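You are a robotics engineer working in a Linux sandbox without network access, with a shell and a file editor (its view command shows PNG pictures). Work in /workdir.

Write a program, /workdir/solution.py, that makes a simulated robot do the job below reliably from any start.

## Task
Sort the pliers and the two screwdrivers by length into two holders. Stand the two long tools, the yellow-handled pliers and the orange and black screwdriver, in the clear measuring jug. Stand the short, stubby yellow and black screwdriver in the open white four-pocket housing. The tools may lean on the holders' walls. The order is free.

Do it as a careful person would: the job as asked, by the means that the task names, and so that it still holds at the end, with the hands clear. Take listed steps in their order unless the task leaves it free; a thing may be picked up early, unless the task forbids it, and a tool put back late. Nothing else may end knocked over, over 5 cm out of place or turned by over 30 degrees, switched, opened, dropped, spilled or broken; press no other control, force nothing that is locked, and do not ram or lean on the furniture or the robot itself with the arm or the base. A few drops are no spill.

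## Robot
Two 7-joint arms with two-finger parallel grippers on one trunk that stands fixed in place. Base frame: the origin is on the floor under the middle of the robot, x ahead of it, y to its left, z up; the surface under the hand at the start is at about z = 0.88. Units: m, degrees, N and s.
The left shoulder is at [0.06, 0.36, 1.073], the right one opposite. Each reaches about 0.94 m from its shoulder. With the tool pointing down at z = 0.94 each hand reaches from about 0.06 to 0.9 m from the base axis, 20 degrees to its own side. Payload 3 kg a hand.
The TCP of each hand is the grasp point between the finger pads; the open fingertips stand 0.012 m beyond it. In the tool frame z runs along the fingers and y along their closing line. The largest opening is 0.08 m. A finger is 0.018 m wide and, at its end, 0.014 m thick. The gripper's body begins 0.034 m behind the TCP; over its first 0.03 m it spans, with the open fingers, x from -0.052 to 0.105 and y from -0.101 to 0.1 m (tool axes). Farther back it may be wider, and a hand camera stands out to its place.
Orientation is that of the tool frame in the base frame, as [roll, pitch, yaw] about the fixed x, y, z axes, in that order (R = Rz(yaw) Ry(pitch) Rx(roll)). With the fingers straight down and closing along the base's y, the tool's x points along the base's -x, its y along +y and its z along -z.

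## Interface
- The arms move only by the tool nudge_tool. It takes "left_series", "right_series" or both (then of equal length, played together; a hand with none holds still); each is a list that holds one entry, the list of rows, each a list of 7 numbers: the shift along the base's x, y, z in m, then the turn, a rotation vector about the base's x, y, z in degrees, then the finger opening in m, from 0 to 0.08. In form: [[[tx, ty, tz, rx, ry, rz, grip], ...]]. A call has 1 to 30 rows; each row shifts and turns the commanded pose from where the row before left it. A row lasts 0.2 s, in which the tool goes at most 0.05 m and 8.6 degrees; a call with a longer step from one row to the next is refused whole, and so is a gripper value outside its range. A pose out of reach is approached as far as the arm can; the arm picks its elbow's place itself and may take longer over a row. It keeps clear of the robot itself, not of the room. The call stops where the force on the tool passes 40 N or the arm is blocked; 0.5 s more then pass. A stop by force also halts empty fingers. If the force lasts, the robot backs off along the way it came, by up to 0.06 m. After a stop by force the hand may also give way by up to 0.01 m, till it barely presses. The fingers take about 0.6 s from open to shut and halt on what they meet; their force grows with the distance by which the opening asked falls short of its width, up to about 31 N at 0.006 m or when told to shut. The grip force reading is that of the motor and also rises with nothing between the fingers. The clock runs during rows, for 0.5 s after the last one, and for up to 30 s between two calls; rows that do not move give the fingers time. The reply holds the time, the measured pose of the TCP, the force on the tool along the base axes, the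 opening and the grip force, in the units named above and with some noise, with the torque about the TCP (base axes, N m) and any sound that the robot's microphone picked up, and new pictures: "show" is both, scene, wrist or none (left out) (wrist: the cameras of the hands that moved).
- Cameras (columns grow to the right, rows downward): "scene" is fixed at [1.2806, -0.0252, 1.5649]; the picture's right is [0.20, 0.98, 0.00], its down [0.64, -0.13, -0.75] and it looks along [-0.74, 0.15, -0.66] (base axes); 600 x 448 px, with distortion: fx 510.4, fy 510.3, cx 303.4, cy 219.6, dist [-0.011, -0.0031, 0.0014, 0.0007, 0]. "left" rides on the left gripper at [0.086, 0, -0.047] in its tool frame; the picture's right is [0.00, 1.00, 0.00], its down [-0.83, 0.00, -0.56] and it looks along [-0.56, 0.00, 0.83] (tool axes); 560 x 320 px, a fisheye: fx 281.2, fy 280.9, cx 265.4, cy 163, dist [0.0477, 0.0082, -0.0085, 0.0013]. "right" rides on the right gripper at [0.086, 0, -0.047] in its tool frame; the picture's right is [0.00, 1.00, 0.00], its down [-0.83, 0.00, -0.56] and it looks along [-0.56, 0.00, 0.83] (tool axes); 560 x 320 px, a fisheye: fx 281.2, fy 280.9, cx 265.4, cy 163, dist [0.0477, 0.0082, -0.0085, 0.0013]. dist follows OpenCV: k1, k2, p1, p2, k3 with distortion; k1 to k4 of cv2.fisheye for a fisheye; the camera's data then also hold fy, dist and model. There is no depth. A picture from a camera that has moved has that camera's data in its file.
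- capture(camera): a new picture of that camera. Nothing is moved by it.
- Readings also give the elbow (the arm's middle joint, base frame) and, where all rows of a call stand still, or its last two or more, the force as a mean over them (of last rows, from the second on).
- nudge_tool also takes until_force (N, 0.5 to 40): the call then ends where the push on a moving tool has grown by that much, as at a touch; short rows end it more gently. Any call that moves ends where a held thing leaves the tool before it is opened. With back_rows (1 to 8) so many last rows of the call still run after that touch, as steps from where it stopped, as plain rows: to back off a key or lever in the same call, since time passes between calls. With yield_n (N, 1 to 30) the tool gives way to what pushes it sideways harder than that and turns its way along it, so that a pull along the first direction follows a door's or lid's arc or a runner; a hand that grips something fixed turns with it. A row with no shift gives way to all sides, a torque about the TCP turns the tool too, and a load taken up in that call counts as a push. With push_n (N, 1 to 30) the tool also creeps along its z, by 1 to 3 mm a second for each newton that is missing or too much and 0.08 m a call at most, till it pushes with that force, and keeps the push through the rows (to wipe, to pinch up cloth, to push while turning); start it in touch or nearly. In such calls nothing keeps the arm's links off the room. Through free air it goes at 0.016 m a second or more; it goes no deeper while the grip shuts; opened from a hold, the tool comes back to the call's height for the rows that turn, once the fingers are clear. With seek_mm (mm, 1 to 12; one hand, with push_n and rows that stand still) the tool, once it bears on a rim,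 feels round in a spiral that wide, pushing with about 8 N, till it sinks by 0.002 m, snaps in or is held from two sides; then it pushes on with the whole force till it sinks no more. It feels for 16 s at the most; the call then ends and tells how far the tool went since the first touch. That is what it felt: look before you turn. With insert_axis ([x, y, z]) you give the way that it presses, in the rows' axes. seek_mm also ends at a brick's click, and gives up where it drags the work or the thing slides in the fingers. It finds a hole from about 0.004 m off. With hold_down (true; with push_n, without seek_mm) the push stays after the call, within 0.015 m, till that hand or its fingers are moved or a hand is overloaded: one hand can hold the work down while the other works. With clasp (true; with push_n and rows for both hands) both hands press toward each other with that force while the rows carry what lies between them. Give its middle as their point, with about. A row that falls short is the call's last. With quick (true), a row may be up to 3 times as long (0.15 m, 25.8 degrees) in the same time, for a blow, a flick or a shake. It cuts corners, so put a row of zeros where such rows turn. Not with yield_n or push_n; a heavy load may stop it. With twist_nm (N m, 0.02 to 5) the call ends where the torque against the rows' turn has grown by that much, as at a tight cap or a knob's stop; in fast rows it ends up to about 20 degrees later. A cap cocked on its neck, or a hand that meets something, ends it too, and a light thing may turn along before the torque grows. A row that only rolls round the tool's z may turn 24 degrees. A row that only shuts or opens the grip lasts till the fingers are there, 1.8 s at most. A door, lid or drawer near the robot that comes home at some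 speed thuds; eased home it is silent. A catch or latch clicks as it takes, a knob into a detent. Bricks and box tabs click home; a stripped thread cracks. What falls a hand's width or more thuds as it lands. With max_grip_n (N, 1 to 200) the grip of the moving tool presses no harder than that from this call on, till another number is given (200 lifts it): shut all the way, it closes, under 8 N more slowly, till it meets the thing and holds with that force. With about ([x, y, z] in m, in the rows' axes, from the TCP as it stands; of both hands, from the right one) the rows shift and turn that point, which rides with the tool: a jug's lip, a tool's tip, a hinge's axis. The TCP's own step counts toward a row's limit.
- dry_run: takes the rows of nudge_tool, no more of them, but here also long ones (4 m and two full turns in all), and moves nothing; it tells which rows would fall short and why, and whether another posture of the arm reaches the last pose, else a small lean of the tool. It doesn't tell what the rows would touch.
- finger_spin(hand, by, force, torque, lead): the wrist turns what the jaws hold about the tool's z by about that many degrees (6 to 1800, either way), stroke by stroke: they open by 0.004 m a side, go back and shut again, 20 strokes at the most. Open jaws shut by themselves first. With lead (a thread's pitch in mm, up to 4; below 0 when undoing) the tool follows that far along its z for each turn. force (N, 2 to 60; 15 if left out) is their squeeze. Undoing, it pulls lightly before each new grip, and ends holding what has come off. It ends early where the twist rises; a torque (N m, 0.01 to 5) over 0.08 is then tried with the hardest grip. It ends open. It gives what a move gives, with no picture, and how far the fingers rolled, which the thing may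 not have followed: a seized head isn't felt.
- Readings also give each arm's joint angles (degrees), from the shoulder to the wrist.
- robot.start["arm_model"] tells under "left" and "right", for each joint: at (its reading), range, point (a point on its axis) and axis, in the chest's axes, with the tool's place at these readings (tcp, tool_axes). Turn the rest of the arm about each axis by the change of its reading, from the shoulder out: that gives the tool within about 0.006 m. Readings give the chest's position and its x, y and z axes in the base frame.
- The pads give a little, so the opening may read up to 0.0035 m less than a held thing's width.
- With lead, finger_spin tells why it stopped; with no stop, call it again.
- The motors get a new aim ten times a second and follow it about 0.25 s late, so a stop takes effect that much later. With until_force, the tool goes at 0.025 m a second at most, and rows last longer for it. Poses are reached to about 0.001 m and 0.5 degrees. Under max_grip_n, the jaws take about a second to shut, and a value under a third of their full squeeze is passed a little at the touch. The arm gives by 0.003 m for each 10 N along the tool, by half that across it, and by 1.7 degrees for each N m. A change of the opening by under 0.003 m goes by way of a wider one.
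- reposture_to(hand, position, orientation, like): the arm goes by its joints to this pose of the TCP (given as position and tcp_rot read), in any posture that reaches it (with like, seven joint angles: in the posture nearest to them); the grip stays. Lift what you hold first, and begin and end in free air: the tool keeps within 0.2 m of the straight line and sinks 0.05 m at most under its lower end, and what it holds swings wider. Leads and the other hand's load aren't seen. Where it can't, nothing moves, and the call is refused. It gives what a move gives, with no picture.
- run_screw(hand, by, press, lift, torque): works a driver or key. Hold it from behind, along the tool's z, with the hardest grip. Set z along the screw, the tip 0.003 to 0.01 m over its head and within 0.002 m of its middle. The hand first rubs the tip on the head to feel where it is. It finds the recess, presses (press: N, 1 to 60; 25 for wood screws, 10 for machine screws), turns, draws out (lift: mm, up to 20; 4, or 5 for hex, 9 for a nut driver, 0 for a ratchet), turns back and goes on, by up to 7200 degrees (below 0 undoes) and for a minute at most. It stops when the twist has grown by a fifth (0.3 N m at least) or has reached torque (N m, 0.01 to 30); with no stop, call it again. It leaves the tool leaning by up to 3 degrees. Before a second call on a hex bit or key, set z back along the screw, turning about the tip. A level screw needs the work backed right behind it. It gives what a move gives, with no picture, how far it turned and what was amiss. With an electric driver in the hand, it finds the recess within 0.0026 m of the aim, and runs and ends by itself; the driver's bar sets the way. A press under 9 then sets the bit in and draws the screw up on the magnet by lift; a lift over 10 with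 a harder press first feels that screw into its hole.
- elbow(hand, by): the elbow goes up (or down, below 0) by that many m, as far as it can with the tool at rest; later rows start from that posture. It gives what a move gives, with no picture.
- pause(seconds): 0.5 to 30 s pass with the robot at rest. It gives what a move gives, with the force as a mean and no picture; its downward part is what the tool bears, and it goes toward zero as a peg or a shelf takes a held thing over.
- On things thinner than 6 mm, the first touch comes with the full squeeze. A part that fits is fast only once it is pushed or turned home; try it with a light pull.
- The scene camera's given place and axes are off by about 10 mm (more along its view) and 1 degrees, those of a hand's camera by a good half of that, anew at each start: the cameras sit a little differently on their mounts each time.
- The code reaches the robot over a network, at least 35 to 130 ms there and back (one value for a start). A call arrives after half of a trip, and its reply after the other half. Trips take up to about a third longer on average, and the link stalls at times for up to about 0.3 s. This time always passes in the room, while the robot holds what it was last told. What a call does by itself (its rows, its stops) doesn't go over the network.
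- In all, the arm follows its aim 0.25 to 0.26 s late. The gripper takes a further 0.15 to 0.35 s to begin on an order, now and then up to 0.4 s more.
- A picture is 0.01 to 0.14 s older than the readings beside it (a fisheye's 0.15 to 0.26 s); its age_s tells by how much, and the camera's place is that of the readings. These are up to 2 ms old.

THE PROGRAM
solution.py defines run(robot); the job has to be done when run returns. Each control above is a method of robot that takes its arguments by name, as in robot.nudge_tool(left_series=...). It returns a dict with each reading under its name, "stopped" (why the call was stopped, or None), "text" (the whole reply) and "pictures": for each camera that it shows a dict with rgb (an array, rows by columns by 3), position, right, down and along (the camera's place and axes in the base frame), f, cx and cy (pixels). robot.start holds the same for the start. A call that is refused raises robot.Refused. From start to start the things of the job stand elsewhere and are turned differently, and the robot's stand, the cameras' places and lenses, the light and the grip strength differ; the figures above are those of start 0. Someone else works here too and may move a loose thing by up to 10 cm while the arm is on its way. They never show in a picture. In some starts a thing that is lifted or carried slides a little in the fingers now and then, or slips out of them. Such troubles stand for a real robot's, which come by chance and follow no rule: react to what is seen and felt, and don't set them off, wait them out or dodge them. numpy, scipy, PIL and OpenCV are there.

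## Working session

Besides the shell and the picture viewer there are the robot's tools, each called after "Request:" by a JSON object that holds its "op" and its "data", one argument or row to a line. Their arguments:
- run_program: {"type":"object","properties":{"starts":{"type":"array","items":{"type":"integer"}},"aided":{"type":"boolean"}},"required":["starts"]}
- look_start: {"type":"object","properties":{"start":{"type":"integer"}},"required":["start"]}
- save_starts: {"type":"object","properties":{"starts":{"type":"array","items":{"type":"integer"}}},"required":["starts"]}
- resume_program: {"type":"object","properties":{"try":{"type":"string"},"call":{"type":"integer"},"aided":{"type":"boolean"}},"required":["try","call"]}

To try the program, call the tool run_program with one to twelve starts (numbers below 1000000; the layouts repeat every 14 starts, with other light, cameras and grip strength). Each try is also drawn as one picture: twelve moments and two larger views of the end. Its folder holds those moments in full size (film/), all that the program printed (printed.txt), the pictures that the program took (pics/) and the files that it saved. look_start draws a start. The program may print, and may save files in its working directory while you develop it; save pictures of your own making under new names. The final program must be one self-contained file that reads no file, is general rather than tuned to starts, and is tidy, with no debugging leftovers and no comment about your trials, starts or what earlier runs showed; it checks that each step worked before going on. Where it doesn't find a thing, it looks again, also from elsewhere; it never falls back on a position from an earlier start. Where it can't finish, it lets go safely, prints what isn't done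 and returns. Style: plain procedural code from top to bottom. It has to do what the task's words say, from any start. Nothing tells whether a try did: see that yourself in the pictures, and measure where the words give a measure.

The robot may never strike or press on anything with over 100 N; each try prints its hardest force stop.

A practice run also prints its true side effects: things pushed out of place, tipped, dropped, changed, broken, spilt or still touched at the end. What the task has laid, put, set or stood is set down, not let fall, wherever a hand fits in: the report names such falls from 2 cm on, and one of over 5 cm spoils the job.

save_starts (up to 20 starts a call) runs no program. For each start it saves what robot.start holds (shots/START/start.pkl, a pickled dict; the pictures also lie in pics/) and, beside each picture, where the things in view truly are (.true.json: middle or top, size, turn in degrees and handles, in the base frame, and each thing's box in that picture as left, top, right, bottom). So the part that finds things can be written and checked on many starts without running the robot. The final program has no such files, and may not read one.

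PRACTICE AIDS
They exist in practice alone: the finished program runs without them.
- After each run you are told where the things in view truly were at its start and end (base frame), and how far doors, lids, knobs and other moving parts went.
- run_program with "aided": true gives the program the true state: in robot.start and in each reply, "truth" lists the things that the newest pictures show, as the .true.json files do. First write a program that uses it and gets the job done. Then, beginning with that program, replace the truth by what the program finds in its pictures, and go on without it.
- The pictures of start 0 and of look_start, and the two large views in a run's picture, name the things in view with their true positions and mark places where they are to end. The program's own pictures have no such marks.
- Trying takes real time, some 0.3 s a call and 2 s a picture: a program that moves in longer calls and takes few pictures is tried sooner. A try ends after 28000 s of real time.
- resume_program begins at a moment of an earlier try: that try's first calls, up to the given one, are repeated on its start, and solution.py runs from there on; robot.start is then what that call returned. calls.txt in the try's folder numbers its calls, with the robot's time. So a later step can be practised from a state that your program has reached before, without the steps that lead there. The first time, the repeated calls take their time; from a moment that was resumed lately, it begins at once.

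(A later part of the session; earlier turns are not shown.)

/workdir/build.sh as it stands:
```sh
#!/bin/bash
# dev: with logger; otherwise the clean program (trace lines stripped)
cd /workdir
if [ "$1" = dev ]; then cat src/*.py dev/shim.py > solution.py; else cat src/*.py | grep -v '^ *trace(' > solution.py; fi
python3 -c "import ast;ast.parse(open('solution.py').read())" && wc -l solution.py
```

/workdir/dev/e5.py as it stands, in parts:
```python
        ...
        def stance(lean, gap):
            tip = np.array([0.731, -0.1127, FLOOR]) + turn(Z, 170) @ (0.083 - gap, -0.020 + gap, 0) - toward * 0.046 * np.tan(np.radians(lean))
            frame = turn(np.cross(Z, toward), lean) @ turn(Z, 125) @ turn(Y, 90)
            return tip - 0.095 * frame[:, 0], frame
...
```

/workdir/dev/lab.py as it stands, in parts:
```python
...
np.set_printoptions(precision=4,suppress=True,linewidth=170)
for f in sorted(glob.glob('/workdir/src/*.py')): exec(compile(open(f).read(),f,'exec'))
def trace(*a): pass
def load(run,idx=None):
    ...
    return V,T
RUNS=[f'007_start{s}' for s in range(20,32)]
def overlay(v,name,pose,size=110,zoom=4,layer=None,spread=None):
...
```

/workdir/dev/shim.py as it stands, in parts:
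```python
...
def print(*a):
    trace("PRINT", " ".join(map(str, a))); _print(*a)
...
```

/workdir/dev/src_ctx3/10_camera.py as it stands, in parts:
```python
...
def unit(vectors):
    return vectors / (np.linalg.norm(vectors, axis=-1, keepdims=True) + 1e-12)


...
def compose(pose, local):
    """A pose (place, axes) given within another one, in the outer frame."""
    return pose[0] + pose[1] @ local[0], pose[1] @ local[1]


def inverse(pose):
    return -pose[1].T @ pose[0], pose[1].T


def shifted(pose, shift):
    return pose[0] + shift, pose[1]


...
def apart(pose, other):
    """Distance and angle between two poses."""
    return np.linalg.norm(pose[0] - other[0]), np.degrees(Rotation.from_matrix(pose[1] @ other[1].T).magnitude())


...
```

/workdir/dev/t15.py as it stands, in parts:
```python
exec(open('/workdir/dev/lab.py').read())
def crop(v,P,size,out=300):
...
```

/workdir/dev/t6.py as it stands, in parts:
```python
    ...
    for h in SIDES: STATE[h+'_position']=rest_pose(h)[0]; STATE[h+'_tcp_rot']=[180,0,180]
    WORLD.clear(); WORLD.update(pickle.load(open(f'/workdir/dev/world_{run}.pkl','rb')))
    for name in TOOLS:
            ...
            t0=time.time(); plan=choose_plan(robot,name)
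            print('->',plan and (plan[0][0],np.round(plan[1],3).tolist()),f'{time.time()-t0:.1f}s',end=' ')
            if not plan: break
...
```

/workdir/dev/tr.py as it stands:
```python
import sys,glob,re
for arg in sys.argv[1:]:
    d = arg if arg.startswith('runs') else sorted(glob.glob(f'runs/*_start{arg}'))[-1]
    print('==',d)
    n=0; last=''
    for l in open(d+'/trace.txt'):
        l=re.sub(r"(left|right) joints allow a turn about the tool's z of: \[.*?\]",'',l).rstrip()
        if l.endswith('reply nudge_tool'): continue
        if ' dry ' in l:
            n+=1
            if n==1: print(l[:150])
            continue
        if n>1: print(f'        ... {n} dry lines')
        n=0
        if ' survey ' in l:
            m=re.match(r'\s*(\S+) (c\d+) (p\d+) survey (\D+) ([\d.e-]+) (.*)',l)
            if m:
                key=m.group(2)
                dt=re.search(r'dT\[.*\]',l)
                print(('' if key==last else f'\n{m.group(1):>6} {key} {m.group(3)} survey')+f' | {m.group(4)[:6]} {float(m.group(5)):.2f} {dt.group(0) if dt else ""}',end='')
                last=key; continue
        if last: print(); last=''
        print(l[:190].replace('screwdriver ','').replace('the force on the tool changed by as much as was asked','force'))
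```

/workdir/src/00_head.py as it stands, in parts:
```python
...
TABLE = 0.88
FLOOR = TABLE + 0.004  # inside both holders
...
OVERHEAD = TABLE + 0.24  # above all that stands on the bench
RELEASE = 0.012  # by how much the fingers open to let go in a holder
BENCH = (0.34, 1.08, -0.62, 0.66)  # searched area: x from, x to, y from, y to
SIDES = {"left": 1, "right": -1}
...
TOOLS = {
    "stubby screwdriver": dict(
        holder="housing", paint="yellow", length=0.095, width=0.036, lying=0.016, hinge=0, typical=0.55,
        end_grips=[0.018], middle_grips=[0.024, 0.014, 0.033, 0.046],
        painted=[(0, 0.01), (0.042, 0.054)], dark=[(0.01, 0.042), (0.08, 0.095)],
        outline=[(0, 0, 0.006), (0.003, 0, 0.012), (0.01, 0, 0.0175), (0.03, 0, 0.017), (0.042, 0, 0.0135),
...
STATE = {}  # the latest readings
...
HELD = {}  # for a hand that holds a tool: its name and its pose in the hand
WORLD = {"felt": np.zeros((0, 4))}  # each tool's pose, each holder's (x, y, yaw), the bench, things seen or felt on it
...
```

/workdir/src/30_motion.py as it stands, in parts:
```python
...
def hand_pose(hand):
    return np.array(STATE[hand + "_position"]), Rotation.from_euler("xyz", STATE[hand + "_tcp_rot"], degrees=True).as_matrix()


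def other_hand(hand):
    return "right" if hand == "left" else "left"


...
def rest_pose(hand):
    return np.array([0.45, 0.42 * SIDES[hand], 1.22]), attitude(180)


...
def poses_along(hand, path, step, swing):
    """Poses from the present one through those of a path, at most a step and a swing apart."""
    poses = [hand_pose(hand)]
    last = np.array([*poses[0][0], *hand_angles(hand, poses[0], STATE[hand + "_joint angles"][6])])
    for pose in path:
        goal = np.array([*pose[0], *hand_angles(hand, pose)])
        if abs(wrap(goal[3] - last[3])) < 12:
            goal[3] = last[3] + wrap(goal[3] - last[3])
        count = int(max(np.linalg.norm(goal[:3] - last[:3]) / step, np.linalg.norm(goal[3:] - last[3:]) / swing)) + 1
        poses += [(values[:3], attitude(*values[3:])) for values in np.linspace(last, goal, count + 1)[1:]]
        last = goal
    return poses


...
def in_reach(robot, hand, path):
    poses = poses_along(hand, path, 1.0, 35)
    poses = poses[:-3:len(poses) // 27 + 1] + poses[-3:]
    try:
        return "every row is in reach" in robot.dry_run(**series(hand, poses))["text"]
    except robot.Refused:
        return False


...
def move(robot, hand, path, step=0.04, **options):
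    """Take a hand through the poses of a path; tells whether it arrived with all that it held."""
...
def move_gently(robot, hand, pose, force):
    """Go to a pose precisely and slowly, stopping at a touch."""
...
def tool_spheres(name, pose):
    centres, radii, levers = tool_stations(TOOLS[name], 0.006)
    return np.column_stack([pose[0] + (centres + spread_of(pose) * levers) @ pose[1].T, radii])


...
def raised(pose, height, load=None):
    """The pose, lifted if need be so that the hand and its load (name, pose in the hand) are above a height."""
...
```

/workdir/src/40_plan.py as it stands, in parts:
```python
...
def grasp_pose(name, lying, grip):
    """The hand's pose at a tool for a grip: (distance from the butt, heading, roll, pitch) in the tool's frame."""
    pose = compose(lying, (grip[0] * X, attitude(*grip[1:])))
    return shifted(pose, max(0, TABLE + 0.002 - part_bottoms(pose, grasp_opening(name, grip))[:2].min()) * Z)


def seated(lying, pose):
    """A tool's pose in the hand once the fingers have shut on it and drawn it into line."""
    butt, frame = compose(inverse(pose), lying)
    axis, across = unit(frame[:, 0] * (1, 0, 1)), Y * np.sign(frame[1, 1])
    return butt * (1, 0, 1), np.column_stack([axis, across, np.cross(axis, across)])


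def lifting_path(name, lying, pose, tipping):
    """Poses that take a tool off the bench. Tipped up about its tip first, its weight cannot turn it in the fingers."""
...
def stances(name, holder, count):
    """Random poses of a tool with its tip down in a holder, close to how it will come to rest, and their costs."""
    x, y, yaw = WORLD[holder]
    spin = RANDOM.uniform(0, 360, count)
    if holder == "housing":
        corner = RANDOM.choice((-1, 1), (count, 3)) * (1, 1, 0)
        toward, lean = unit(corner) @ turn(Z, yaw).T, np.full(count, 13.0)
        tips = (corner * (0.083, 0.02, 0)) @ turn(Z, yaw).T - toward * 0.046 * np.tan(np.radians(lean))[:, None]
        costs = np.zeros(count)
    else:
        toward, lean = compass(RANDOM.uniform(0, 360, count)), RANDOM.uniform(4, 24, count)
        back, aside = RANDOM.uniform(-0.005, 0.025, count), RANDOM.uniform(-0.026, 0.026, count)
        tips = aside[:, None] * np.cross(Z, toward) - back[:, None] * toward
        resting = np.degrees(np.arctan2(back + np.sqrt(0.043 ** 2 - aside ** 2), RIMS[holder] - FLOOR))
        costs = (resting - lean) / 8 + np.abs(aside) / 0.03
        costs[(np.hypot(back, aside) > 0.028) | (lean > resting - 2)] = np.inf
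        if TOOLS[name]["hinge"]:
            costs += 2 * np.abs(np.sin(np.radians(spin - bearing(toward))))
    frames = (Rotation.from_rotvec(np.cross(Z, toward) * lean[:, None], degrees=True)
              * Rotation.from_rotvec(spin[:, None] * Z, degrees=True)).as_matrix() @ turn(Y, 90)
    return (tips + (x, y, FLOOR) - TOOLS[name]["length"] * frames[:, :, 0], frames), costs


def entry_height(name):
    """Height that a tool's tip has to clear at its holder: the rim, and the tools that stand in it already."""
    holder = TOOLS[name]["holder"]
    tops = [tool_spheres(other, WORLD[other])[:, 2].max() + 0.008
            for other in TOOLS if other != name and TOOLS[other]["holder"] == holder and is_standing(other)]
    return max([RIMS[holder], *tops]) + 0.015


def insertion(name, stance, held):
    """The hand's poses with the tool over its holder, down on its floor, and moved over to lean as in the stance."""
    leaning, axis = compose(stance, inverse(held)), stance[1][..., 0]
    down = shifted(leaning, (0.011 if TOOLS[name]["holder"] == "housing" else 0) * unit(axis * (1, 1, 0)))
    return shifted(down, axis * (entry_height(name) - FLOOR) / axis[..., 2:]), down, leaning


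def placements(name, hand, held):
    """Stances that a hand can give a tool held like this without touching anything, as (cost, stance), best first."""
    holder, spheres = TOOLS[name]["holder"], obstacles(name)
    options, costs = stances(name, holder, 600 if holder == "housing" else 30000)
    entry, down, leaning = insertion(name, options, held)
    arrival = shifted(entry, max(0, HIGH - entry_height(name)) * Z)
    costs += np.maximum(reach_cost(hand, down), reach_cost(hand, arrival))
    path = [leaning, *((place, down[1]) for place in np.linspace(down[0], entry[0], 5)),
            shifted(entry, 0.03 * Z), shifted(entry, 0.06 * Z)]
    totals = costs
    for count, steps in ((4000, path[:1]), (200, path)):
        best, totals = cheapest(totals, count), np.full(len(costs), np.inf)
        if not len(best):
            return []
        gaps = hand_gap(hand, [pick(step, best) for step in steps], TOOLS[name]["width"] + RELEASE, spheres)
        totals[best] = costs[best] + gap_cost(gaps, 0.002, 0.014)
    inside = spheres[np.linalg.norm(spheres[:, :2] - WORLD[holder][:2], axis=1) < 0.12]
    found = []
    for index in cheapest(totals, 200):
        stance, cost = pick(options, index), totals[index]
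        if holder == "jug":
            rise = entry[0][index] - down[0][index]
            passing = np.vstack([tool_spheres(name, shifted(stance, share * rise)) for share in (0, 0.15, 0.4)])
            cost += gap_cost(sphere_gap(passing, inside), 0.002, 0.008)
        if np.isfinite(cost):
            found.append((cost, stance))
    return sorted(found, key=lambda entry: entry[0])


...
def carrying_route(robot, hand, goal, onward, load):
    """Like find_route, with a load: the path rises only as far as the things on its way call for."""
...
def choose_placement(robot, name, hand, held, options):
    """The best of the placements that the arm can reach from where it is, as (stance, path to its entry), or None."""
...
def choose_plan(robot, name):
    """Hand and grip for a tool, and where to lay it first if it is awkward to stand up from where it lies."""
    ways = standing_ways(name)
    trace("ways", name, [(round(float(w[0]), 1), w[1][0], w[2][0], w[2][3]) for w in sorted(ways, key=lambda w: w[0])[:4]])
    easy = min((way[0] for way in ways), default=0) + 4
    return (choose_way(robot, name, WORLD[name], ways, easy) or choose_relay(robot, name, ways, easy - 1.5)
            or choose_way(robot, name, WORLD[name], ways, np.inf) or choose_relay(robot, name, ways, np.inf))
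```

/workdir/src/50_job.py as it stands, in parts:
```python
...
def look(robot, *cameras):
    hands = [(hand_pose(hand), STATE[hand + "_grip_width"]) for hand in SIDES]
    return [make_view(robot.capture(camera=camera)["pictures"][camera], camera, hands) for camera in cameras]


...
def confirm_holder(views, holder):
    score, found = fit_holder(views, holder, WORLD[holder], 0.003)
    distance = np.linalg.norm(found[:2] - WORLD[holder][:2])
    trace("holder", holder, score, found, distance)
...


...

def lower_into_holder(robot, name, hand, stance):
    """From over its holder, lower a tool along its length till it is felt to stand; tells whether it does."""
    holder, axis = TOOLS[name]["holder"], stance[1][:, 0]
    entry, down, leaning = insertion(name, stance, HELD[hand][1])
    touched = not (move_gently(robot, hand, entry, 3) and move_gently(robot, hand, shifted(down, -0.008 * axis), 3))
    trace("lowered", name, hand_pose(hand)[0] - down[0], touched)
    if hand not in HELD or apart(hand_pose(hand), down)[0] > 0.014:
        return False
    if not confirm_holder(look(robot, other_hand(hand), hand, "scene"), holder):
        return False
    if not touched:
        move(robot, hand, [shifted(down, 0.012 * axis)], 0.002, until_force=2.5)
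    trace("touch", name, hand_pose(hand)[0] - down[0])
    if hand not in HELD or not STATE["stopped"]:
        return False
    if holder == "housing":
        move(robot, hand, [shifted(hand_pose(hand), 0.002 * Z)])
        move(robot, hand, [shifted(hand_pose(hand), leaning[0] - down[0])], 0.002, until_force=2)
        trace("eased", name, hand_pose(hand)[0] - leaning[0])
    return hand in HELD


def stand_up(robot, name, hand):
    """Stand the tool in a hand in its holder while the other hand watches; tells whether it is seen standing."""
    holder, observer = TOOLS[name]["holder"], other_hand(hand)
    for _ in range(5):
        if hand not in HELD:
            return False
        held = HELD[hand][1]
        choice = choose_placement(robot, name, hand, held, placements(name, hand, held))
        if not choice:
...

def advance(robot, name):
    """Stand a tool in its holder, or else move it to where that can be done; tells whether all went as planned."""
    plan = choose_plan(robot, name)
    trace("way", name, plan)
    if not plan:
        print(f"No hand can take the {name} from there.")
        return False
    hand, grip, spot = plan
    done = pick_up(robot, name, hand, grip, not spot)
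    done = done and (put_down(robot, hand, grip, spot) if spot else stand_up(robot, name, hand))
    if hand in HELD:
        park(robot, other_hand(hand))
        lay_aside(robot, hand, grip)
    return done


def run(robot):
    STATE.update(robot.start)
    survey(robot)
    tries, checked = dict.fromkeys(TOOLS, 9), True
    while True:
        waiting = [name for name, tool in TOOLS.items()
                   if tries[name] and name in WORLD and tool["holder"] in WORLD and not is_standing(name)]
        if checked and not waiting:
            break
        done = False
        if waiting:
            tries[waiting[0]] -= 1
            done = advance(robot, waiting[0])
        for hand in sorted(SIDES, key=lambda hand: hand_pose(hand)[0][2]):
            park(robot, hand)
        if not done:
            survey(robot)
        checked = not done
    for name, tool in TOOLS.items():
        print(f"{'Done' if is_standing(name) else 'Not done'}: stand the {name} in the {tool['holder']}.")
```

Request:
{"op": "resume_program", "data": {
  "try": "015_start47",
  "call": 55,
  "aided": true
}}

```text
start 47: the program ran to its end; ended at 114 s after 11 calls; force stops 0; side effects: none; picture: runs/021_start47/film.png
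truly, at the start (base frame, m): pliers middle [0.508, -0.065, 0.888], turned -130.0 degrees; jug top [0.678, 0.129, 0.884], turned -4.0 degrees; cross screwdriver middle [0.545, 0.419, 0.895], turned -8.0 degrees; stubby screwdriver middle [0.468, 0.146, 0.896], turned -12.0 degrees; housing top [0.755, -0.005, 0.884], turned -176.0 degrees; knurled terminal nut middle [0.754, 0.3, 0.946], turned -87.0 degrees; measuring jug middle [0.693, 0.128, 0.952], turned -4.0 degrees; knurled terminal nut middle [0.746, 0.44, 0.946], turned -87.0 degrees; battery module middle [0.75, 0.37, 0.913], turned -87.0 degrees; module housing middle [0.755, -0.005, 0.905], turned -176.0 degrees; knurled terminal nut middle [0.815, -0.19, 0.946], turned -94.0 degrees
truly, at the end (base frame, m): pliers middle [0.508, -0.065, 0.888], turned -130.0 degrees; jug top [0.678, 0.129, 0.884], turned -4.0 degrees; cross screwdriver middle [0.545, 0.419, 0.895], turned -8.0 degrees; stubby screwdriver middle [0.677, 0.004, 0.928], turned -45.0 degrees; housing top [0.755, -0.005, 0.884], turned -176.0 degrees; module housing middle [0.755, -0.005, 0.905], turned -176.0 degrees; measuring jug middle [0.693, 0.128, 0.952], turned -4.0 degrees; knurled terminal nut middle [0.754, 0.3, 0.946], turned -87.0 degrees; knurled terminal nut middle [0.815, -0.19, 0.946], turned -94.0 degrees; emergency stop button middle [0.99, 0.23, 1.07], slid to 0.0 (shut 0.0, open 0.008); reset button middle [0.968, 0.287, 1.044], slid to -0.0 (shut 0.0, open 0.003); test button middle [0.926, 0.207, 0.93], slid to -0.0 (shut 0.0, open 0.003); probe switch middle [0.92, 0.265, 0.93], turned to 0.0 degrees (shut 0.0, open 90.0); battery module middle [0.75, 0.37, 0.913], turned -87.0 degrees; battery module middle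 [0.81, -0.26, 0.913], turned -94.0 degrees; knurled terminal nut middle [0.746, 0.44, 0.946], turned -87.0 degrees
truly, parts that move: emergency stop button slides from 0 (shut) to 8 (open) mm: 0 at the start, 0 to 0 on the way, 0 at the end; reset button slides from 0 (shut) to 3 (open) mm: -0 at the start, -0 to -0 on the way, -0 at the end; test button slides from 0 (shut) to 3 (open) mm: -0 at the start, -0 to -0 on the way, -0 at the end; probe switch turns from 0 (shut) to 90 (open) degrees: 0 at the start, 0 to 0 on the way, 0 at the end; test range dial turns from 0 (shut) to 90 (open) degrees: 0 at the start, 0 to 0 on the way, 0 at the end
True [ 0.0001 -0.0001  0.0003] None [0.19, 0.33, 1.34] ['time_s: 99.8']
[-0.03, -0.01, 0.11]
turn -10   c[0.685, -0.004, 0.932] h[0.684, -0.003, 0.958] tilt 87 yaw -50.0 foot 0.883 H[0.755, -0.005] -176.0 tcp [ 0.6844 -0.0038  0.9615] F [0.1, -0.1, 0.6] w 0.0353
True [-0.      0.0003 -0.0004] None [-0.32, 0.45, 1.69] ['time_s: 105.6']
[-0.72, 0.11, 2.83]
turn 10    c[0.679, 0.001, 0.932] h[0.675, 0.005, 0.957] tilt 78 yaw -43.0 foot 0.881 H[0.755, -0.005] -176.0 tcp [0.6746 0.0053 0.9613] F [0.3, 0.0, 2.1] w 0.0353
True [ 0.0006  0.0002 -0.0001] None [0.37, -0.65, 1.61] ['time_s: 110.4']
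[0.37, -0.44, 2.36]
turn 6     c[0.676, 0.005, 0.932] h[0.67, 0.011, 0.956] tilt 72 yaw -43.0 foot 0.88 H[0.755, -0.005] -176.0 tcp [0.6694 0.0107 0.9602] F [0.4, 0.0, 2.8] w 0.0353
open       c[0.677, 0.004, 0.928] h[0.666, 0.015, 0.948] tilt 57 yaw -45.0 foot 0.876 H[0.755, -0.005] -176.0 tcp [0.6693 0.0107 0.9591] F [-0.4, -0.5, 0.1] w 0.047
```

```bash
cd /workdir; cat > dev/sub.py <<'E'
def sub(f,a,b):
    s=open(f).read(); assert s.count(a)==1,(f,a,s.count(a))
    open(f,'w').write(s.replace(a,b))
def block(f,start,end,new):
    s=open(f).read(); a=s.index(start); b=s.index(end,a+1) if end else len(s)
    open(f,'w').write(s[:a]+new+s[b:])
H,C,F,M,P,J=['/workdir/src/'+n for n in('00_head.py','10_camera.py','20_find.py','30_motion.py','40_plan.py','50_job.py')]
E
python3 - <<'E'
exec(open('dev/sub.py').read())
sub(H,'RELEASE = 0.012','CORNER_LEAN = 12.0  # degrees by which a tool is leant into a corner of the housing\nRELEASE = 0.012')
sub(P,'np.full(count, 13.0)','np.full(count, CORNER_LEAN)')
sub(P,'(0.083, 0.02, 0)','(0.083, 0.019, 0)')
block(P,'def insertion','def placements','''def insertion(name, stance, held):
    """The hand's poses with the tool over its holder, down on its floor, and leaning as in the stance.

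    Into the jug it goes along its length; into a pocket it goes upright, to be tipped over afterward.
    """
    frame, tip = stance[1], stance[0] + TOOLS[name]["length"] * stance[1][..., 0]
    if TOOLS[name]["holder"] == "housing":
        frame = Rotation.from_rotvec(CORNER_LEAN * unit(np.cross(Z, frame[..., 0])), degrees=True).as_matrix() @ frame
    axis = frame[..., 0]
    down = compose((tip - TOOLS[name]["length"] * axis, frame), inverse(held))
    return shifted(down, axis * (entry_height(name) - FLOOR) / axis[..., 2:]), down, compose(stance, inverse(held))


''')
block(J,'def lower_into_holder','def stand_up','''def lower_into_holder(robot, name, hand, stance):
    """From over its holder, lower a tool till it is felt to stand, and lean it there; tells whether it stands."""
    holder = TOOLS[name]["holder"]
    entry, down, leaning = insertion(name, stance, HELD[hand][1])
    way = unit(down[0] - entry[0])
    touched = not (move_gently(robot, hand, entry, 3) and move_gently(robot, hand, shifted(down, -0.008 * way), 3))
    trace("lowered", name, hand_pose(hand)[0] - down[0], touched)
    if hand not in HELD or apart(hand_pose(hand), down)[0] > 0.014:
        return False
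    if not confirm_holder(look(robot, other_hand(hand), hand, "scene"), holder):
        return False
    if not touched:
        move(robot, hand, [shifted(down, 0.012 * way)], 0.002, until_force=3)
    trace("touch", name, hand_pose(hand)[0] - down[0])
    if hand not in HELD or not STATE["stopped"]:
        return False
    if holder == "housing":
        leaning = shifted(leaning, hand_pose(hand)[0] - down[0])
        move(robot, hand, [hand_pose(hand)] * 4 + [leaning] * 4, 0.005, push_n=2.5, insert_axis=[0, 0, -1])
        trace("leant", name, hand_pose(hand)[0] - leaning[0], STATE.get(hand + "_mean force"))
    return hand in HELD


''')
sub(J,'''def advance(robot, name):
    """Stand a tool in its holder, or else move it to where that can be done; tells whether all went as planned."""
    plan = choose_plan(robot, name)
    trace("way", name, plan)
    if not plan:
        print(f"No hand can take the {name} from there.")
        return False
    hand, grip, spot = plan
    done''','''def advance(robot, name, hand, grip, spot):
    """Stand a tool in its holder, or lay it at a spot from which that can be done; tells whether all went well."""
    done''')
sub(J,'dict.fromkeys(TOOLS, 9)','dict.fromkeys(TOOLS, 18)')
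sub(J,'if tries[name] and name','if tries[name] > 0 and name')
sub(J,'''        done = False
        if waiting:
            tries[waiting[0]] -= 1
            done = advance(robot, waiting[0])
''','''        done = False
        for name in waiting:
            plan = choose_plan(robot, name)
            trace("way", name, plan)
            tries[name] -= 1 if plan else 4
            if plan:
                done = advance(robot, name, *plan)
                break
            print(f"No hand can take the {name} from there.")
''')
E
cat > dev/t19.py <<'E'
exec(open('/workdir/dev/lab.py').read())
class Fake:
    class Refused(Exception): pass
    def dry_run(s,**k):
        rows=list(k.values())[0][0]; assert len(rows)<=30,len(rows)
        return {'text':'every row is in reach'}
robot=Fake()
for run in RUNS if len(sys.argv)<2 else [f'007_start{s}' for s in sys.argv[1:]]:
    V,T=load(run,[12])
    WORLD.clear(); WORLD.update(pickle.load(open(f'/workdir/dev/world_{run}.pkl','rb'))); WORLD['felt']=np.zeros((0,4))
    def put(h,p):
        STATE[h+'_position']=p[0]; STATE[h+'_tcp_rot']=Rotation.from_matrix(p[1]).as_euler('xyz',degrees=True)
        STATE[h+'_joint angles']=[0]*6+[-45]
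    for name in TOOLS:
        print(run[-2:],name[:4],end=' ')
        for k in range(3):
            for h in SIDES: put(h,rest_pose(h))
            t0=time.time(); plan=choose_plan(robot,name)
            print('->',plan and (plan[0][0],np.round(plan[1],3).tolist()),f'{time.time()-t0:.1f}s',end=' ')
            if not plan: break
            hand,grip,spot=plan
            gp=grasp_pose(name,WORLD[name],grip); held=seated(WORLD[name],gp)
            put(hand,lifting_path(name,WORLD[name],gp,not spot)[-1]); t0=time.time()
            if spot:
                pose=grasp_pose(name,spot,grip)
                path=carrying_route(robot,hand,raised(pose,TABLE+.02,(name,held)),[pose],(name,held)); WORLD[name]=spot
            else:
                st,path=choose_placement(robot,name,hand,held,placements(name,hand,held)); WORLD[name]=st
            low=[round(100*(tool_spheres(name,compose(p,held))[:,2].min()-TABLE)) for p in path]
            print('RELAY' if spot else '',low[::2],f'{time.time()-t0:.1f}s',end='\n      ' if spot else '')
            if not spot: break
        print(flush=True)
E
timeout 560 python3 dev/t19.py 20 21 22 23 24 25
```

```text
20 stub -> ('l', [0.018, 0.0, 0.0, 45.0]) 0.4s  [4, 4, 4, 4, 7, 7, 7] 0.1s
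20 plie -> ('r', [0.022, 0.0, 0.0, 45.0]) 4.9s  [4, 4, 4, 4, 4, 8, 12, 13, 13, 13, 17, 17, 16] 0.5s
20 long -> ('l', [0.028, 0.0, 0.0, 45.0]) 2.0s  [4, 4, 4, 4, 4, 4, 4, 4, 4, 4, 4, 17, 20, 20] 0.4s
21 stub -> ('l', [0.018, 0.0, 0.0, 45.0]) 0.3s  [4, 4, 4, 4, 4, 4, 7, 7, 7] 0.1s
21 plie -> ('r', [0.075, 180.0, 0.0, 0.0]) 5.9s RELAY [4, 4, 5, 5, 9, 9, 9, 9] 0.1s
      -> ('l', [0.022, 0.0, 0.0, 45.0]) 4.8s  [4, 4, 4, 4, 4, 11, 17, 17, 17, 17, 16] 0.5s
21 long -> ('l', [0.05, 180.0, -10.0, 0.0]) 2.6s RELAY [5, 5, 5, 5, 5] 0.1s
      -> ('l', [0.028, 0.0, 0.0, 45.0]) 2.0s  [4, 4, 4, 4, 4, 4, 4, 17, 17, 20, 20] 0.4s
22 stub -> ('r', [0.024, 0.0, 0.0, 0.0]) 1.3s RELAY [5, 5, 5, 5, 5, 4] 0.1s
      -> ('r', [0.018, 0.0, 0.0, 45.0]) 0.3s  [4, 4, 4, 4, 7, 7, 7] 0.1s
22 plie -> ('r', [0.075, 0.0, 0.0, 0.0]) 5.8s RELAY [4, 4, 4, 4] 0.0s
      -> ('r', [0.022, 0.0, 0.0, 45.0]) 4.8s  [4, 4, 4, 4, 4, 4, 4, 17, 17, 17] 0.5s
22 long -> ('l', [0.05, 180.0, 0.0, 0.0]) 2.9s RELAY [5, 5, 5, 5, 5, 5, 5, 5, 5, 5] 0.1s
      -> ('l', [0.028, 0.0, 0.0, 45.0]) 2.0s  [4, 4, 4, 4, 4, 17, 20] 0.4s
23 stub -> ('l', [0.018, 0.0, 0.0, 45.0]) 0.3s  [4, 4, 4, 4, 4, 4, 4, 4, 7, 7, 7, 7] 0.2s
23 plie -> ('r', [0.075, 180.0, 0.0, 0.0]) 4.6s RELAY [4, 4, 13, 13, 13, 13, 10, 3] 0.1s
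      -> ('l', [0.022, 0.0, 0.0, 45.0]) 3.8s  [4, 4, 4, 4, 4, 4, 4, 4, 14, 17, 17, 17, 16] 0.5s
23 long -> ('l', [0.028, 0.0, 0.0, 45.0]) 1.7s  [4, 4, 4, 4, 4, 4, 4, 17, 17, 20] 0.4s
24 stub -> ('r', [0.046, -25.0, 0.0, 0.0]) 0.9s RELAY [13, 18, 18, 18, 18, 18, 18, 18, 18, 18, 5, 4] 0.1s
      -> ('r', [0.018, 0.0, 0.0, 45.0]) 0.3s  [6, 6, 6, 6, 6, 6, 6, 6, 6, 5, 7, 7, 7, 7, 7, 7] 0.2s
24 plie -> ('r', [0.022, 0.0, 0.0, 45.0]) 5.0s  [4, 4, 4, 4, 11, 17, 17, 17, 17, 16] 0.5s
24 long -> ('l', [0.05, 0.0, 0.0, -12.0]) 2.8s RELAY [5, 13, 13, 14, 14, 14, 14, 14, 14, 12] 0.1s
      -> ('l', [0.028, 0.0, 0.0, 45.0]) 2.2s  [4, 4, 4, 8, 14, 17, 17, 17, 20] 0.4s
25 stub -> ('l', [0.018, 0.0, 0.0, 45.0]) 0.4s  [4, 4, 4, 5, 7, 7, 7, 7, 7] 0.1s
25 plie -> ('r', [0.022, 0.0, 0.0, 45.0]) 4.7s  [4, 4, 4, 4, 4, 4, 4, 8, 13, 13, 13, 13, 17, 17, 16] 0.4s
25 long -> ('l', [0.028, 0.0, 0.0, 45.0]) 1.9s  [4, 4, 4, 4, 5, 10, 17, 20, 20, 20] 0.4s
```

```bash
cd /workdir; ./build.sh dev
```

```text
1364 solution.py
```

Request:
{"op": "run_program", "data": {
  "starts": [49,50,52],
  "aided": true
}}

```text
start 49: the program ran to its end; ended at 477 s after 288 calls; force stops 0; side effects: none; picture: runs/022_start49/film.png
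truly, at the start (base frame, m): pliers middle [0.648, -0.255, 0.888], turned 138.0 degrees; jug top [0.778, 0.143, 0.884], turned -113.0 degrees; cross screwdriver middle [0.598, 0.326, 0.895], turned -102.0 degrees; stubby screwdriver middle [0.482, 0.088, 0.896], turned 111.0 degrees; housing top [0.811, -0.057, 0.884], turned 11.0 degrees; knurled terminal nut middle [0.754, 0.3, 0.946], turned -87.0 degrees; knurled terminal nut middle [0.815, -0.19, 0.946], turned -94.0 degrees; measuring jug middle [0.772, 0.13, 0.952], turned -113.0 degrees; battery module middle [0.75, 0.37, 0.913], turned -87.0 degrees; knurled terminal nut middle [0.805, -0.33, 0.946], turned -94.0 degrees; knurled terminal nut middle [0.746, 0.44, 0.946], turned -87.0 degrees; battery module middle [0.81, -0.26, 0.913], turned -94.0 degrees; module housing middle [0.811, -0.057, 0.905], turned 11.0 degrees; sponge middle [0.75, -0.475, 0.896]; probe switch middle [0.92, 0.265, 0.93], turned to 0.0 degrees (shut 0.0, open 90.0); test button middle [0.926, 0.207, 0.93], slid to -0.0 (shut 0.0, open 0.003)
truly, at the end (base frame, m): pliers middle [0.794, 0.168, 0.966], turned -138.0 degrees; jug top [0.778, 0.144, 0.884], turned -113.0 degrees; cross screwdriver middle [0.773, 0.114, 0.985], turned 112.0 degrees; stubby screwdriver middle [0.743, -0.086, 0.926], turned 29.0 degrees; housing top [0.811, -0.057, 0.884], turned 11.0 degrees; knurled terminal nut middle [0.746, 0.44, 0.946], turned -87.0 degrees; knurled terminal nut middle [0.754, 0.3, 0.946], turned -87.0 degrees; battery module middle [0.75, 0.37, 0.913], turned -87.0 degrees; sponge middle [0.75, -0.475, 0.896]
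truly, parts that move: probe switch turns from 0 (shut) to 90 (open) degrees: 0 at the start, 0 to 0 on the way, 0 at the end; test button slides from 0 (shut) to 3 (open) mm: -0 at the start, -0 to -0 on the way, -0 at the end; emergency stop button slides from 0 (shut) to 8 (open) mm: 0 at the start, 0 to 0 on the way, 0 at the end; reset button slides from 0 (shut) to 3 (open) mm: -0 at the start, -0 to -0 on the way, -0 at the end; test range dial turns from 0 (shut) to 90 (open) degrees: 0 at the start, 0 to 0 on the way, 0 at the end; tester power switch turns from 0 (shut) to 90 (open) degrees: 90 at the start, 90 to 90 on the way, 90 at the end; charge start button slides from 0 (shut) to 3 (open) mm: -0 at the start, -0 to -0 on the way, -0 at the end; right clamp arm turns from 0 (shut) to 85 (open) degrees: 0 at the start, 0 to 0 on the way, 0 at the end
Not seen where expected: the stubby screwdriver.
Slipped out of the right hand: the stubby screwdriver.
Done: stand the stubby screwdriver in the housing.
Done: stand the pliers in the jug.
Done: stand the long screwdriver in the jug.

start 50: the program ran to its end; ended at 399 s after 246 calls; force stops 0; side effects: none; picture: runs/022_start50/film.png
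truly, at the start (base frame, m): pliers middle [0.66, -0.362, 0.888], turned -134.0 degrees; jug top [0.72, 0.092, 0.884], turned 107.0 degrees; cross screwdriver middle [0.57, 0.288, 0.895], turned 0.0 degrees; stubby screwdriver middle [0.566, -0.013, 0.896], turned -150.0 degrees; housing top [0.847, -0.108, 0.884], turned -14.0 degrees; knurled terminal nut middle [0.804, 0.25, 0.946], turned -87.0 degrees; measuring jug middle [0.716, 0.106, 0.952], turned 107.0 degrees; knurled terminal nut middle [0.796, 0.39, 0.946], turned -87.0 degrees; battery module middle [0.8, 0.32, 0.913], turned -87.0 degrees; knurled terminal nut middle [0.865, -0.24, 0.946], turned -94.0 degrees; knurled terminal nut middle [0.855, -0.38, 0.946], turned -94.0 degrees; battery module middle [0.86, -0.31, 0.913], turned -94.0 degrees; module housing middle [0.847, -0.108, 0.905], turned -14.0 degrees; sponge middle [0.8, -0.525, 0.896]; test range dial middle [0.97, 0.295, 0.93], turned to 0.0 degrees (shut 0.0, open 90.0); probe switch middle [0.97, 0.215, 0.93], turned to 0.0 degrees (shut 0.0, open 90.0)
truly, at the end (base frame, m): pliers middle [0.73, 0.106, 0.966], turned -102.0 degrees; jug top [0.721, 0.09, 0.884], turned 108.0 degrees; cross screwdriver middle [0.694, 0.099, 0.982], turned -14.0 degrees; stubby screwdriver middle [0.765, -0.07, 0.932], turned -91.0 degrees; housing top [0.844, -0.107, 0.884], turned -14.0 degrees; knurled terminal nut middle [0.796, 0.39, 0.946], turned -87.0 degrees
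truly, parts that move: test range dial turns from 0 (shut) to 90 (open) degrees: 0 at the start, 0 to 0 on the way, 0 at the end; probe switch turns from 0 (shut) to 90 (open) degrees: 0 at the start, 0 to 0 on the way, 0 at the end; emergency stop button slides from 0 (shut) to 8 (open) mm: 0 at the start, 0 to 0 on the way, 0 at the end; test button slides from 0 (shut) to 3 (open) mm: -0 at the start, -0 to -0 on the way, -0 at the end; reset button slides from 0 (shut) to 3 (open) mm: -0 at the start, -0 to -0 on the way, -0 at the end; tester power switch turns from 0 (shut) to 90 (open) degrees: 90 at the start, 90 to 90 on the way, 90 at the end; right clamp arm turns from 0 (shut) to 85 (open) degrees: 0 at the start, 0 to 0 on the way, 0 at the end; air shut-off valve turns from 0 (shut) to 90 (open) degrees: 90 at the start, 90 to 90 on the way, 90 at the end
Not seen where expected: the stubby screwdriver.
Done: stand the stubby screwdriver in the housing.
Done: stand the pliers in the jug.
Done: stand the long screwdriver in the jug.

start 52: the program ran to its end; ended at 1557 s after 870 calls; force stops 0; side effects: none; picture: runs/022_start52/film.png
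truly, at the start (base frame, m): pliers middle [0.561, -0.111, 0.888], turned -60.0 degrees; jug top [0.641, 0.124, 0.884], turned -84.0 degrees; cross screwdriver middle [0.589, 0.338, 0.895], turned 146.0 degrees; stubby screwdriver middle [0.492, 0.118, 0.896], turned -115.0 degrees; housing top [0.85, 0.072, 0.884], turned -79.0 degrees; knurled terminal nut middle [0.815, -0.19, 0.946], turned -94.0 degrees; knurled terminal nut middle [0.746, 0.44, 0.946], turned -87.0 degrees; knurled terminal nut middle [0.805, -0.33, 0.946], turned -94.0 degrees; knurled terminal nut middle [0.754, 0.3, 0.946], turned -87.0 degrees; battery module middle [0.81, -0.26, 0.913], turned -94.0 degrees; battery module middle [0.75, 0.37, 0.913], turned -87.0 degrees; measuring jug middle [0.642, 0.11, 0.952], turned -84.0 degrees; sponge middle [0.75, -0.475, 0.896]; module housing middle [0.85, 0.072, 0.905], turned -79.0 degrees
truly, at the end (base frame, m): pliers middle [0.644, 0.143, 0.964], turned -118.0 degrees; jug top [0.642, 0.125, 0.884], turned -84.0 degrees; cross screwdriver middle [0.667, 0.137, 0.985], turned -167.0 degrees; stubby screwdriver middle [0.509, 0.041, 0.894], turned -129.0 degrees; housing top [0.85, 0.072, 0.884], turned -79.0 degrees; knurled terminal nut middle [0.746, 0.44, 0.946], turned -87.0 degrees; knurled terminal nut middle [0.754, 0.3, 0.946], turned -87.0 degrees; battery module middle [0.75, 0.37, 0.913], turned -87.0 degrees; sponge middle [0.75, -0.475, 0.896]; measuring jug middle [0.644, 0.111, 0.952], turned -84.0 degrees
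truly, parts that move: emergency stop button slides from 0 (shut) to 8 (open) mm: 0 at the start, 0 to 0 on the way, 0 at the end; test button slides from 0 (shut) to 3 (open) mm: -0 at the start, -0 to -0 on the way, -0 at the end; reset button slides from 0 (shut) to 3 (open) mm: -0 at the start, -0 to -0 on the way, -0 at the end; probe switch turns from 0 (shut) to 90 (open) degrees: 0 at the start, 0 to 0 on the way, 0 at the end; test range dial turns from 0 (shut) to 90 (open) degrees: 0 at the start, 0 to 0 on the way, 0 at the end; tester power switch turns from 0 (shut) to 90 (open) degrees: 90 at the start, 90 to 90 on the way, 90 at the end; charge start button slides from 0 (shut) to 3 (open) mm: -0 at the start, -0 to -0 on the way, -0 at the end; air shut-off valve turns from 0 (shut) to 90 (open) degrees: 90 at the start, 90 to 90 on the way, 90 at the end
Not seen where expected: the stubby screwdriver.
Not seen where expected: the stubby screwdriver.
Not seen where expected: the stubby screwdriver.
Not seen where expected: the stubby screwdriver.
Not seen where expected: the stubby screwdriver.
Not seen where expected: the stubby screwdriver.
Not seen where expected: the stubby screwdriver.
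Not seen where expected: the stubby screwdriver.
Not seen where expected: the stubby screwdriver.
Not seen where expected: the stubby screwdriver.
Not seen where expected: the stubby screwdriver.
Not seen where expected: the stubby screwdriver.
Not seen where expected: the stubby screwdriver.
Not seen where expected: the stubby screwdriver.
Not seen where expected: the stubby screwdriver.
Not seen where expected: the stubby screwdriver.
Not seen where expected: the stubby screwdriver.
Not seen where expected: the stubby screwdriver.
Not done: stand the stubby screwdriver in the housing.
Done: stand the pliers in the jug.
Done: stand the long screwdriver in the jug.
```

```bash
cd /workdir; python3 dev/tr.py 52 | head -24; python3 dev/tr.py 52 | tail -28;  python3 dev/tr.py 49 | head -36; python3 dev/tr.py 50 | head -24
```

```text
== runs/022_start52

  48.3 c31 p13 survey | housin 0.50  | jug 0.39  | stubby 1.04 dT[-1 -1  0] | pliers 1.06 dT[6 2 0] | long s 1.07 dT[-1 -2  0]
  48.3 c31 p13 ways stubby ((0.2 r 0.018 45) (0.8 r 0.018 36) (2.1 r 0.018 26) (3.3 l 0.018 45))
  48.3 c35 p13 way stubby (right (0.033 155 0 0) [0.6626 -0.0891 0.8960 yaw 126.7 inc -0.0])
  71.8 c39 p14 confirm stubby 1.246 [0.5134 0.1630 0.8960 yaw -116.7 inc -0.0] 0.003468 2.531  dT[0 3 0]
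  77.5 c42 p15 confirm stubby 0 [0.5143 0.1651 0.8960 yaw -114.7 inc -0.0] 0.002307 2.004  dT[-15  81   2]
  77.5 c42 p15 PRINT Not seen where expected: the stubby screwdriver.

 130.6 c72 p28 survey | housin 0.53  | jug 0.38  | stubby 1.14 dT[ 2 -3  2] | pliers 1.06 dT[6 2 0] | long s 1.06 dT[ 0 -1  0]
 130.6 c72 p28 ways stubby ((0.2 r 0.018 45) (0.9 r 0.018 36) (2.1 r 0.018 26) (3.8 l 0.018 45))
 130.6 c76 p28 way stubby (right (0.024 0 0 -12) [0.6833 -0.1050 0.8960 yaw 141.0 inc -0.0])
 147.5 c79 p29 confirm stubby 1.093 [0.5351 0.0797 0.8960 yaw -121.5 inc -0.0] 0.001414 0.8814  dT[ 1 -2  2]
 153.2 c82 p30 confirm stubby 0.7199 [0.5576 0.0597 0.8960 yaw -113.9 inc -0.0] 0.03002 7.555  dT[ 29 -25   2]
 153.2 c82 p30 PRINT Not seen where expected: the stubby screwdriver.

 202.2 c112 p43 survey | housin 0.52  | jug 0.37  | stubby 1.15 dT[ 2 -3  2] | pliers 1.05 dT[6 2 0] | long s 1.05 dT[ 0 -1  0]
 202.2 c112 p43 ways stubby ((0.2 r 0.018 45) (0.8 r 0.018 36) (2.1 r 0.018 26) (3.1 l 0.018 45))
 202.2 c116 p43 way stubby (right (0.024 0 0 -12) [0.6680 -0.0890 0.8960 yaw 134.0 inc -0.0])
 219.6 c119 p44 confirm stubby 1.023 [0.5333 0.0797 0.8960 yaw -119.6 inc -0.0] 0.00275 2.094  dT[ 1 -3  2]
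 225.2 c122 p45 confirm stubby 0.322 [0.5306 0.0839 0.8960 yaw -113.2 inc -0.0] 0.004961 6.4  dT[ 3 -1  2]
 225.2 c122 p45 PRINT Not seen where expected: the stubby screwdriver.

 274.3 c152 p58 survey | housin 0.53  | jug 0.38  | stubby 1.15 dT[ 1 -2  2] | pliers 1.05 dT[6 2 0] | long s 1.07 dT[-1 -1  0]
1415.7 c778 p291 touch pliers [-0.0006  0.      0.0009]
1420.8 c784 p294 standing pliers 0.7752 [0.6754 0.1525 1.0439 yaw -143.0 inc 67.6 sp 6.8] True  dT[  5 -10   0] Tinc 68
1429.2 c788 p294 ways long ((1.3 l 0.028 45) (2.3 l 0.028 36) (2.8 l 0.028 26) (3.2 r 0.028 45))
1429.2 c792 p294 way long (left (0.05 0 0 0) [0.5742 0.3485 0.8955 yaw -115.1 inc -0.0])
1435.8 c795 p295 confirm long 1.273 [0.6729 0.2824 0.8955 yaw 146.2 inc -0.0] 0.002024 0.4426  dT[-1  1  0]
1441.5 c798 p296 confirm long 1.362 [0.6710 0.2850 0.8955 yaw 146.1 inc -0.0] 0.003223 0.05724  dT[-3  4  0]
1443.5 c799 p296 shut long 0.0325 35.2
1452.8 c804 p296 laid long [0.0003 0.0006 0.0003]
1456.6 c807 p297 confirm long 1.251 [0.5741 0.3499 0.8955 yaw -115.4 inc -0.0] 0.001362 0.3023  dT[-2  0  0]
1460.7 c809 p297 ways long ((1.6 l 0.028 36) (1.7 l 0.028 45) (2.4 r 0.028 45) (2.8 l 0.028 26))
1460.7 c811 p297 way long (left (0.028 0 0 36) None)
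1467.2 c814 p298 confirm long 1.249 [0.5744 0.3517 0.8955 yaw -114.2 inc -0.0] 0.001831 1.209  dT[1 1 0]
1472.9 c817 p299 confirm long 1.145 [0.5746 0.3513 0.8955 yaw -114.9 inc -0.0] 0.0004365 0.6628  dT[0 1 0]
1475.0 c818 p299 shut long 0.0327 34.8
1479.0 c820 p299 stance long left [0.6748 0.1458 1.0843 yaw -164.5 inc 79.1] (163 5.919 -44.68) 17
1489.3 c827 p302 held long 1.191 [0.7047 0.1561 1.2671 yaw -146.6 inc 82.5] [0.7090 0.1546 1.2654 yaw -164.6 inc 79.3] 1.019 0.00309 4.247  dT[3 0 3] dE[0 1 2] Tinc 79
1489.3 c827 p302 holder jug 0.266 [  0.6413   0.1233 272.3082] 0.002562  T[0.642, 0.125] -84.0
1498.8 c829 p302 lowered long [0.0019 0.0006 0.0084] False
1498.8 c832 p305 holder jug 0.2326 [  0.642    0.1234 314.9565] 0.003285  T[0.642, 0.125] -84.0
1498.8 c833 p305 reply nudge_tool stopped in row 4 (left hand): force; the commanded p
1500.8 c833 p305 touch long [0.0005 0.0008 0.0034]
1505.9 c839 p308 standing long 0.98 [0.6950 0.1412 1.0828 yaw 164.6 inc 77.1] True  dT[ 6 10 -2] Tinc 72

1557.0 c870 p321 survey | housin 0.51  | jug 0.26  | stubby 1.15 dT[ 2 -3  2] | pliers 0.77 dT[  7 -13   0] | long s 0.88 dT[ 6  4 -1]
1557.0 c870 p321 PRINT Not done: stand the stubby in the housing.
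1557.0 c870 p321 PRINT Done: stand the pliers in the jug.
1557.0 c870 p321 PRINT Done: stand the long in the jug.
1557.0 c870 p321 end 2133
== runs/022_start49

  46.7 c31 p13 survey | housin 0.51  | jug 0.37  | stubby 1.00 dT[1 2 0] | pliers 1.04 dT[-8 -4  0] | long s 1.07 dT[-1  0  0]
  46.7 c31 p13 ways stubby ((0 l 0.018 45) (0 r 0.018 45) (0.7 r 0.018 36) (0.7 l 0.018 36))
  46.7 c33 p13 way stubby (left (0.018 0 0 45) None)
  64.7 c36 p14 confirm stubby 1.398 [0.4970 0.0443 0.8960 yaw 108.1 inc -0.0] 0.0009727 0.6883  dT[0 1 0]
  70.2 c39 p15 confirm stubby 0 [0.4967 0.0448 0.8960 yaw 108.6 inc -0.0] 0.0006158 0.4434  dT[-64 -69   2]
  70.2 c39 p15 PRINT Not seen where expected: the stubby screwdriver.

 116.8 c69 p28 survey | housin 0.49  | jug 0.37  | stubby 1.04 dT[-3 -1  2] | pliers 1.00 dT[-8 -4  0] | long s 1.04 dT[-1  1  0]
 116.8 c69 p28 ways stubby ((0 l 0.018 45) (0 r 0.018 45) (0.7 r 0.018 36) (0.7 l 0.018 36))
 116.8 c71 p28 way stubby (right (0.018 0 0 45) None)
 133.4 c75 p29 confirm stubby 1.451 [0.5753 0.1243 0.8960 yaw 132.3 inc -0.0] 0.00143 3.152  dT[-3  0  2]
 138.8 c78 p30 confirm stubby 1.546 [0.5756 0.1225 0.8960 yaw 132.7 inc -0.0] 0.001828 0.3953  dT[-3 -2  2]
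 140.7 c79 p30 shut stubby 0.0317 43.4
 144.7 c81 p30 stance stubby right [0.7262 -0.0976 0.9769 yaw 55.5 inc 78.0] (232 -2.977e-12 -45) 20
 144.7 c82 p30 reply nudge_tool stopped in row 14 (right hand): the held thing left the tool; the commanded pose is now the measured
 148.1 c82 p30 PRINT Slipped out of the right hand: the stubby screwdriver.

 193.8 c111 p43 survey | housin 0.54  | jug 0.37  | stubby 0.82 dT[2 3 6] | pliers 1.03 dT[-8 -4  0] | long s 1.06 dT[-1  1  0]
 193.8 c111 p43 ways stubby ((0 l 0.018 45) (0 r 0.018 45) (0.7 r 0.018 36) (0.7 l 0.018 36))
 193.8 c113 p43 way stubby (left (0.018 0 0 45) None)
 211.1 c117 p44 confirm stubby 1.393 [0.4765 -0.0114 0.8960 yaw 71.9 inc -0.0] 0.001222 2.047  dT[2 2 6]
 216.3 c120 p45 confirm stubby 1.589 [0.4773 -0.0147 0.8960 yaw 72.9 inc -0.0] 0.003377 1.044  dT[ 2 -1  6]
 218.2 c121 p45 shut stubby 0.0352 44.1
 222.2 c123 p45 stance stubby left [0.7261 -0.0977 0.9769 yaw 55.7 inc 78.0] (187.7 -3.656e-11 -44.9) 22
 232.1 c130 p48 held stubby 1.227 [0.7308 -0.0805 1.0436 yaw 7.2 inc 79.2] [0.7384 -0.0795 1.0398 yaw -136.7 inc 89.9] 0.726 0.004842 10.91  dT[-5  1  4] dE[-7  0 -1] Tinc 74
 232.1 c130 p48 holder housing 0.4626 [ 0.8105 -0.0557 10.5782] 0.0008122  T[0.811, -0.057] 11.0
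 237.3 c133 p48 lowered stubby [ 0.0008 -0.0005  0.0071] False
 237.3 c136 p51 holder housing 0.2865 [ 0.8105 -0.0558 10.7499] 0.0008903  T[0.811, -0.057] 11.0
 237.3 c137 p51 reply nudge_tool stopped in row 6 (left hand): force; the commanded p
 239.5 c137 p51 touch stubby [ 0.0005 -0.0014 -0.0008]
 243.7 c138 p51 leant stubby [-0.0002  0.0004 -0.001 ] (-0.41 -0.08 1.25)
 249.3 c144 p54 standing stubby 1.094 [0.7172 -0.0984 0.9695 yaw 36.3 inc 64.2] True  dT[-9  0  1] Tinc 48
 257.9 c149 p54 reply reposture_to
 259.8 c149 p54 ways pliers ((2.3 l 0.022 45) (2.4 l 0.022 36) (2.6 l 0.017 45) (2.9 l 0.022 26))
== runs/022_start50

  46.6 c31 p13 survey | housin 0.52  | jug 0.40  | stubby 1.20 dT[-1  0  0] | pliers 1.04 dT[ 4 -7  0] | long s 0.98 dT[-1 -1  0]
  46.6 c31 p13 ways stubby ((0 r 0.018 45) (0 l 0.018 45) (0.7 r 0.018 36) (0.8 l 0.018 36))
  46.6 c35 p13 way stubby (right (0.024 0 0 0) [0.5671 -0.0841 0.8960 yaw -106.1 inc -0.0])
  65.3 c38 p14 confirm stubby 1.629 [0.6062 0.0111 0.8960 yaw -148.8 inc -0.0] 0.001961 2.813  dT[ 0 -1  0]
  70.8 c41 p15 confirm stubby 0 [0.6081 0.0124 0.8960 yaw -146.8 inc -0.0] 0.002307 2.004  dT[-6 92  0]
  70.8 c41 p15 PRINT Not seen where expected: the stubby screwdriver.

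 116.8 c70 p28 survey | housin 0.50  | jug 0.40  | stubby 1.14 dT[ 0 -2  0] | pliers 1.03 dT[ 4 -6  0] | long s 0.98 dT[-1 -2  0]
 116.8 c70 p28 ways stubby ((0 r 0.018 45) (0.1 l 0.018 45) (0.7 r 0.018 36) (0.9 l 0.018 36))
 116.8 c72 p28 way stubby (right (0.018 0 0 26) None)
 131.4 c75 p29 confirm stubby 1.48 [0.6194 -0.0947 0.8960 yaw -163.3 inc -0.0] 0.00422 5.264  dT[ 0 -2  0]
 136.8 c78 p30 confirm stubby 1.666 [0.6202 -0.0982 0.8960 yaw -166.5 inc -0.0] 0.003591 3.119  dT[ 0 -3  0]
 138.8 c79 p30 shut stubby 0.0355 21.8
 142.8 c81 p30 stance stubby right [0.7650 -0.0606 0.9769 yaw -59.0 inc 78.0] (271.1 2.458e-11 -64.2) 16
 150.8 c87 p33 held stubby 1.313 [0.7739 -0.0847 1.0414 yaw 93.3 inc 79.5] [0.7737 -0.0771 1.0406 yaw 167.6 inc 89.6] 1.059 0.001802 10.39  dT[3 1 2] dE[3 0 0] Tinc 80
 150.8 c87 p33 holder housing 0.2541 [  0.8466  -0.1072 165.6921] 0.0007268  T[0.847, -0.108] -14.0
 156.1 c90 p33 lowered stubby [ 0.0009 -0.0004  0.0081] False
 156.1 c93 p36 holder housing 0.1718 [  0.8459  -0.107  165.7113] 0.0007153  T[0.847, -0.108] -14.0
 156.1 c94 p36 reply nudge_tool stopped in row 6 (right hand): force; the commanded
 158.2 c94 p36 touch stubby [-0.0009 -0.0005  0.0003]
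 162.6 c95 p36 leant stubby [-0.0005 -0.      0.0014] (0.13 0.1 1.13)
 168.1 c101 p39 standing stubby 0.7505 [0.7586 -0.0533 0.9751 yaw -55.3 inc 73.5] True  dT[ 1  6 -2] Tinc 83
```

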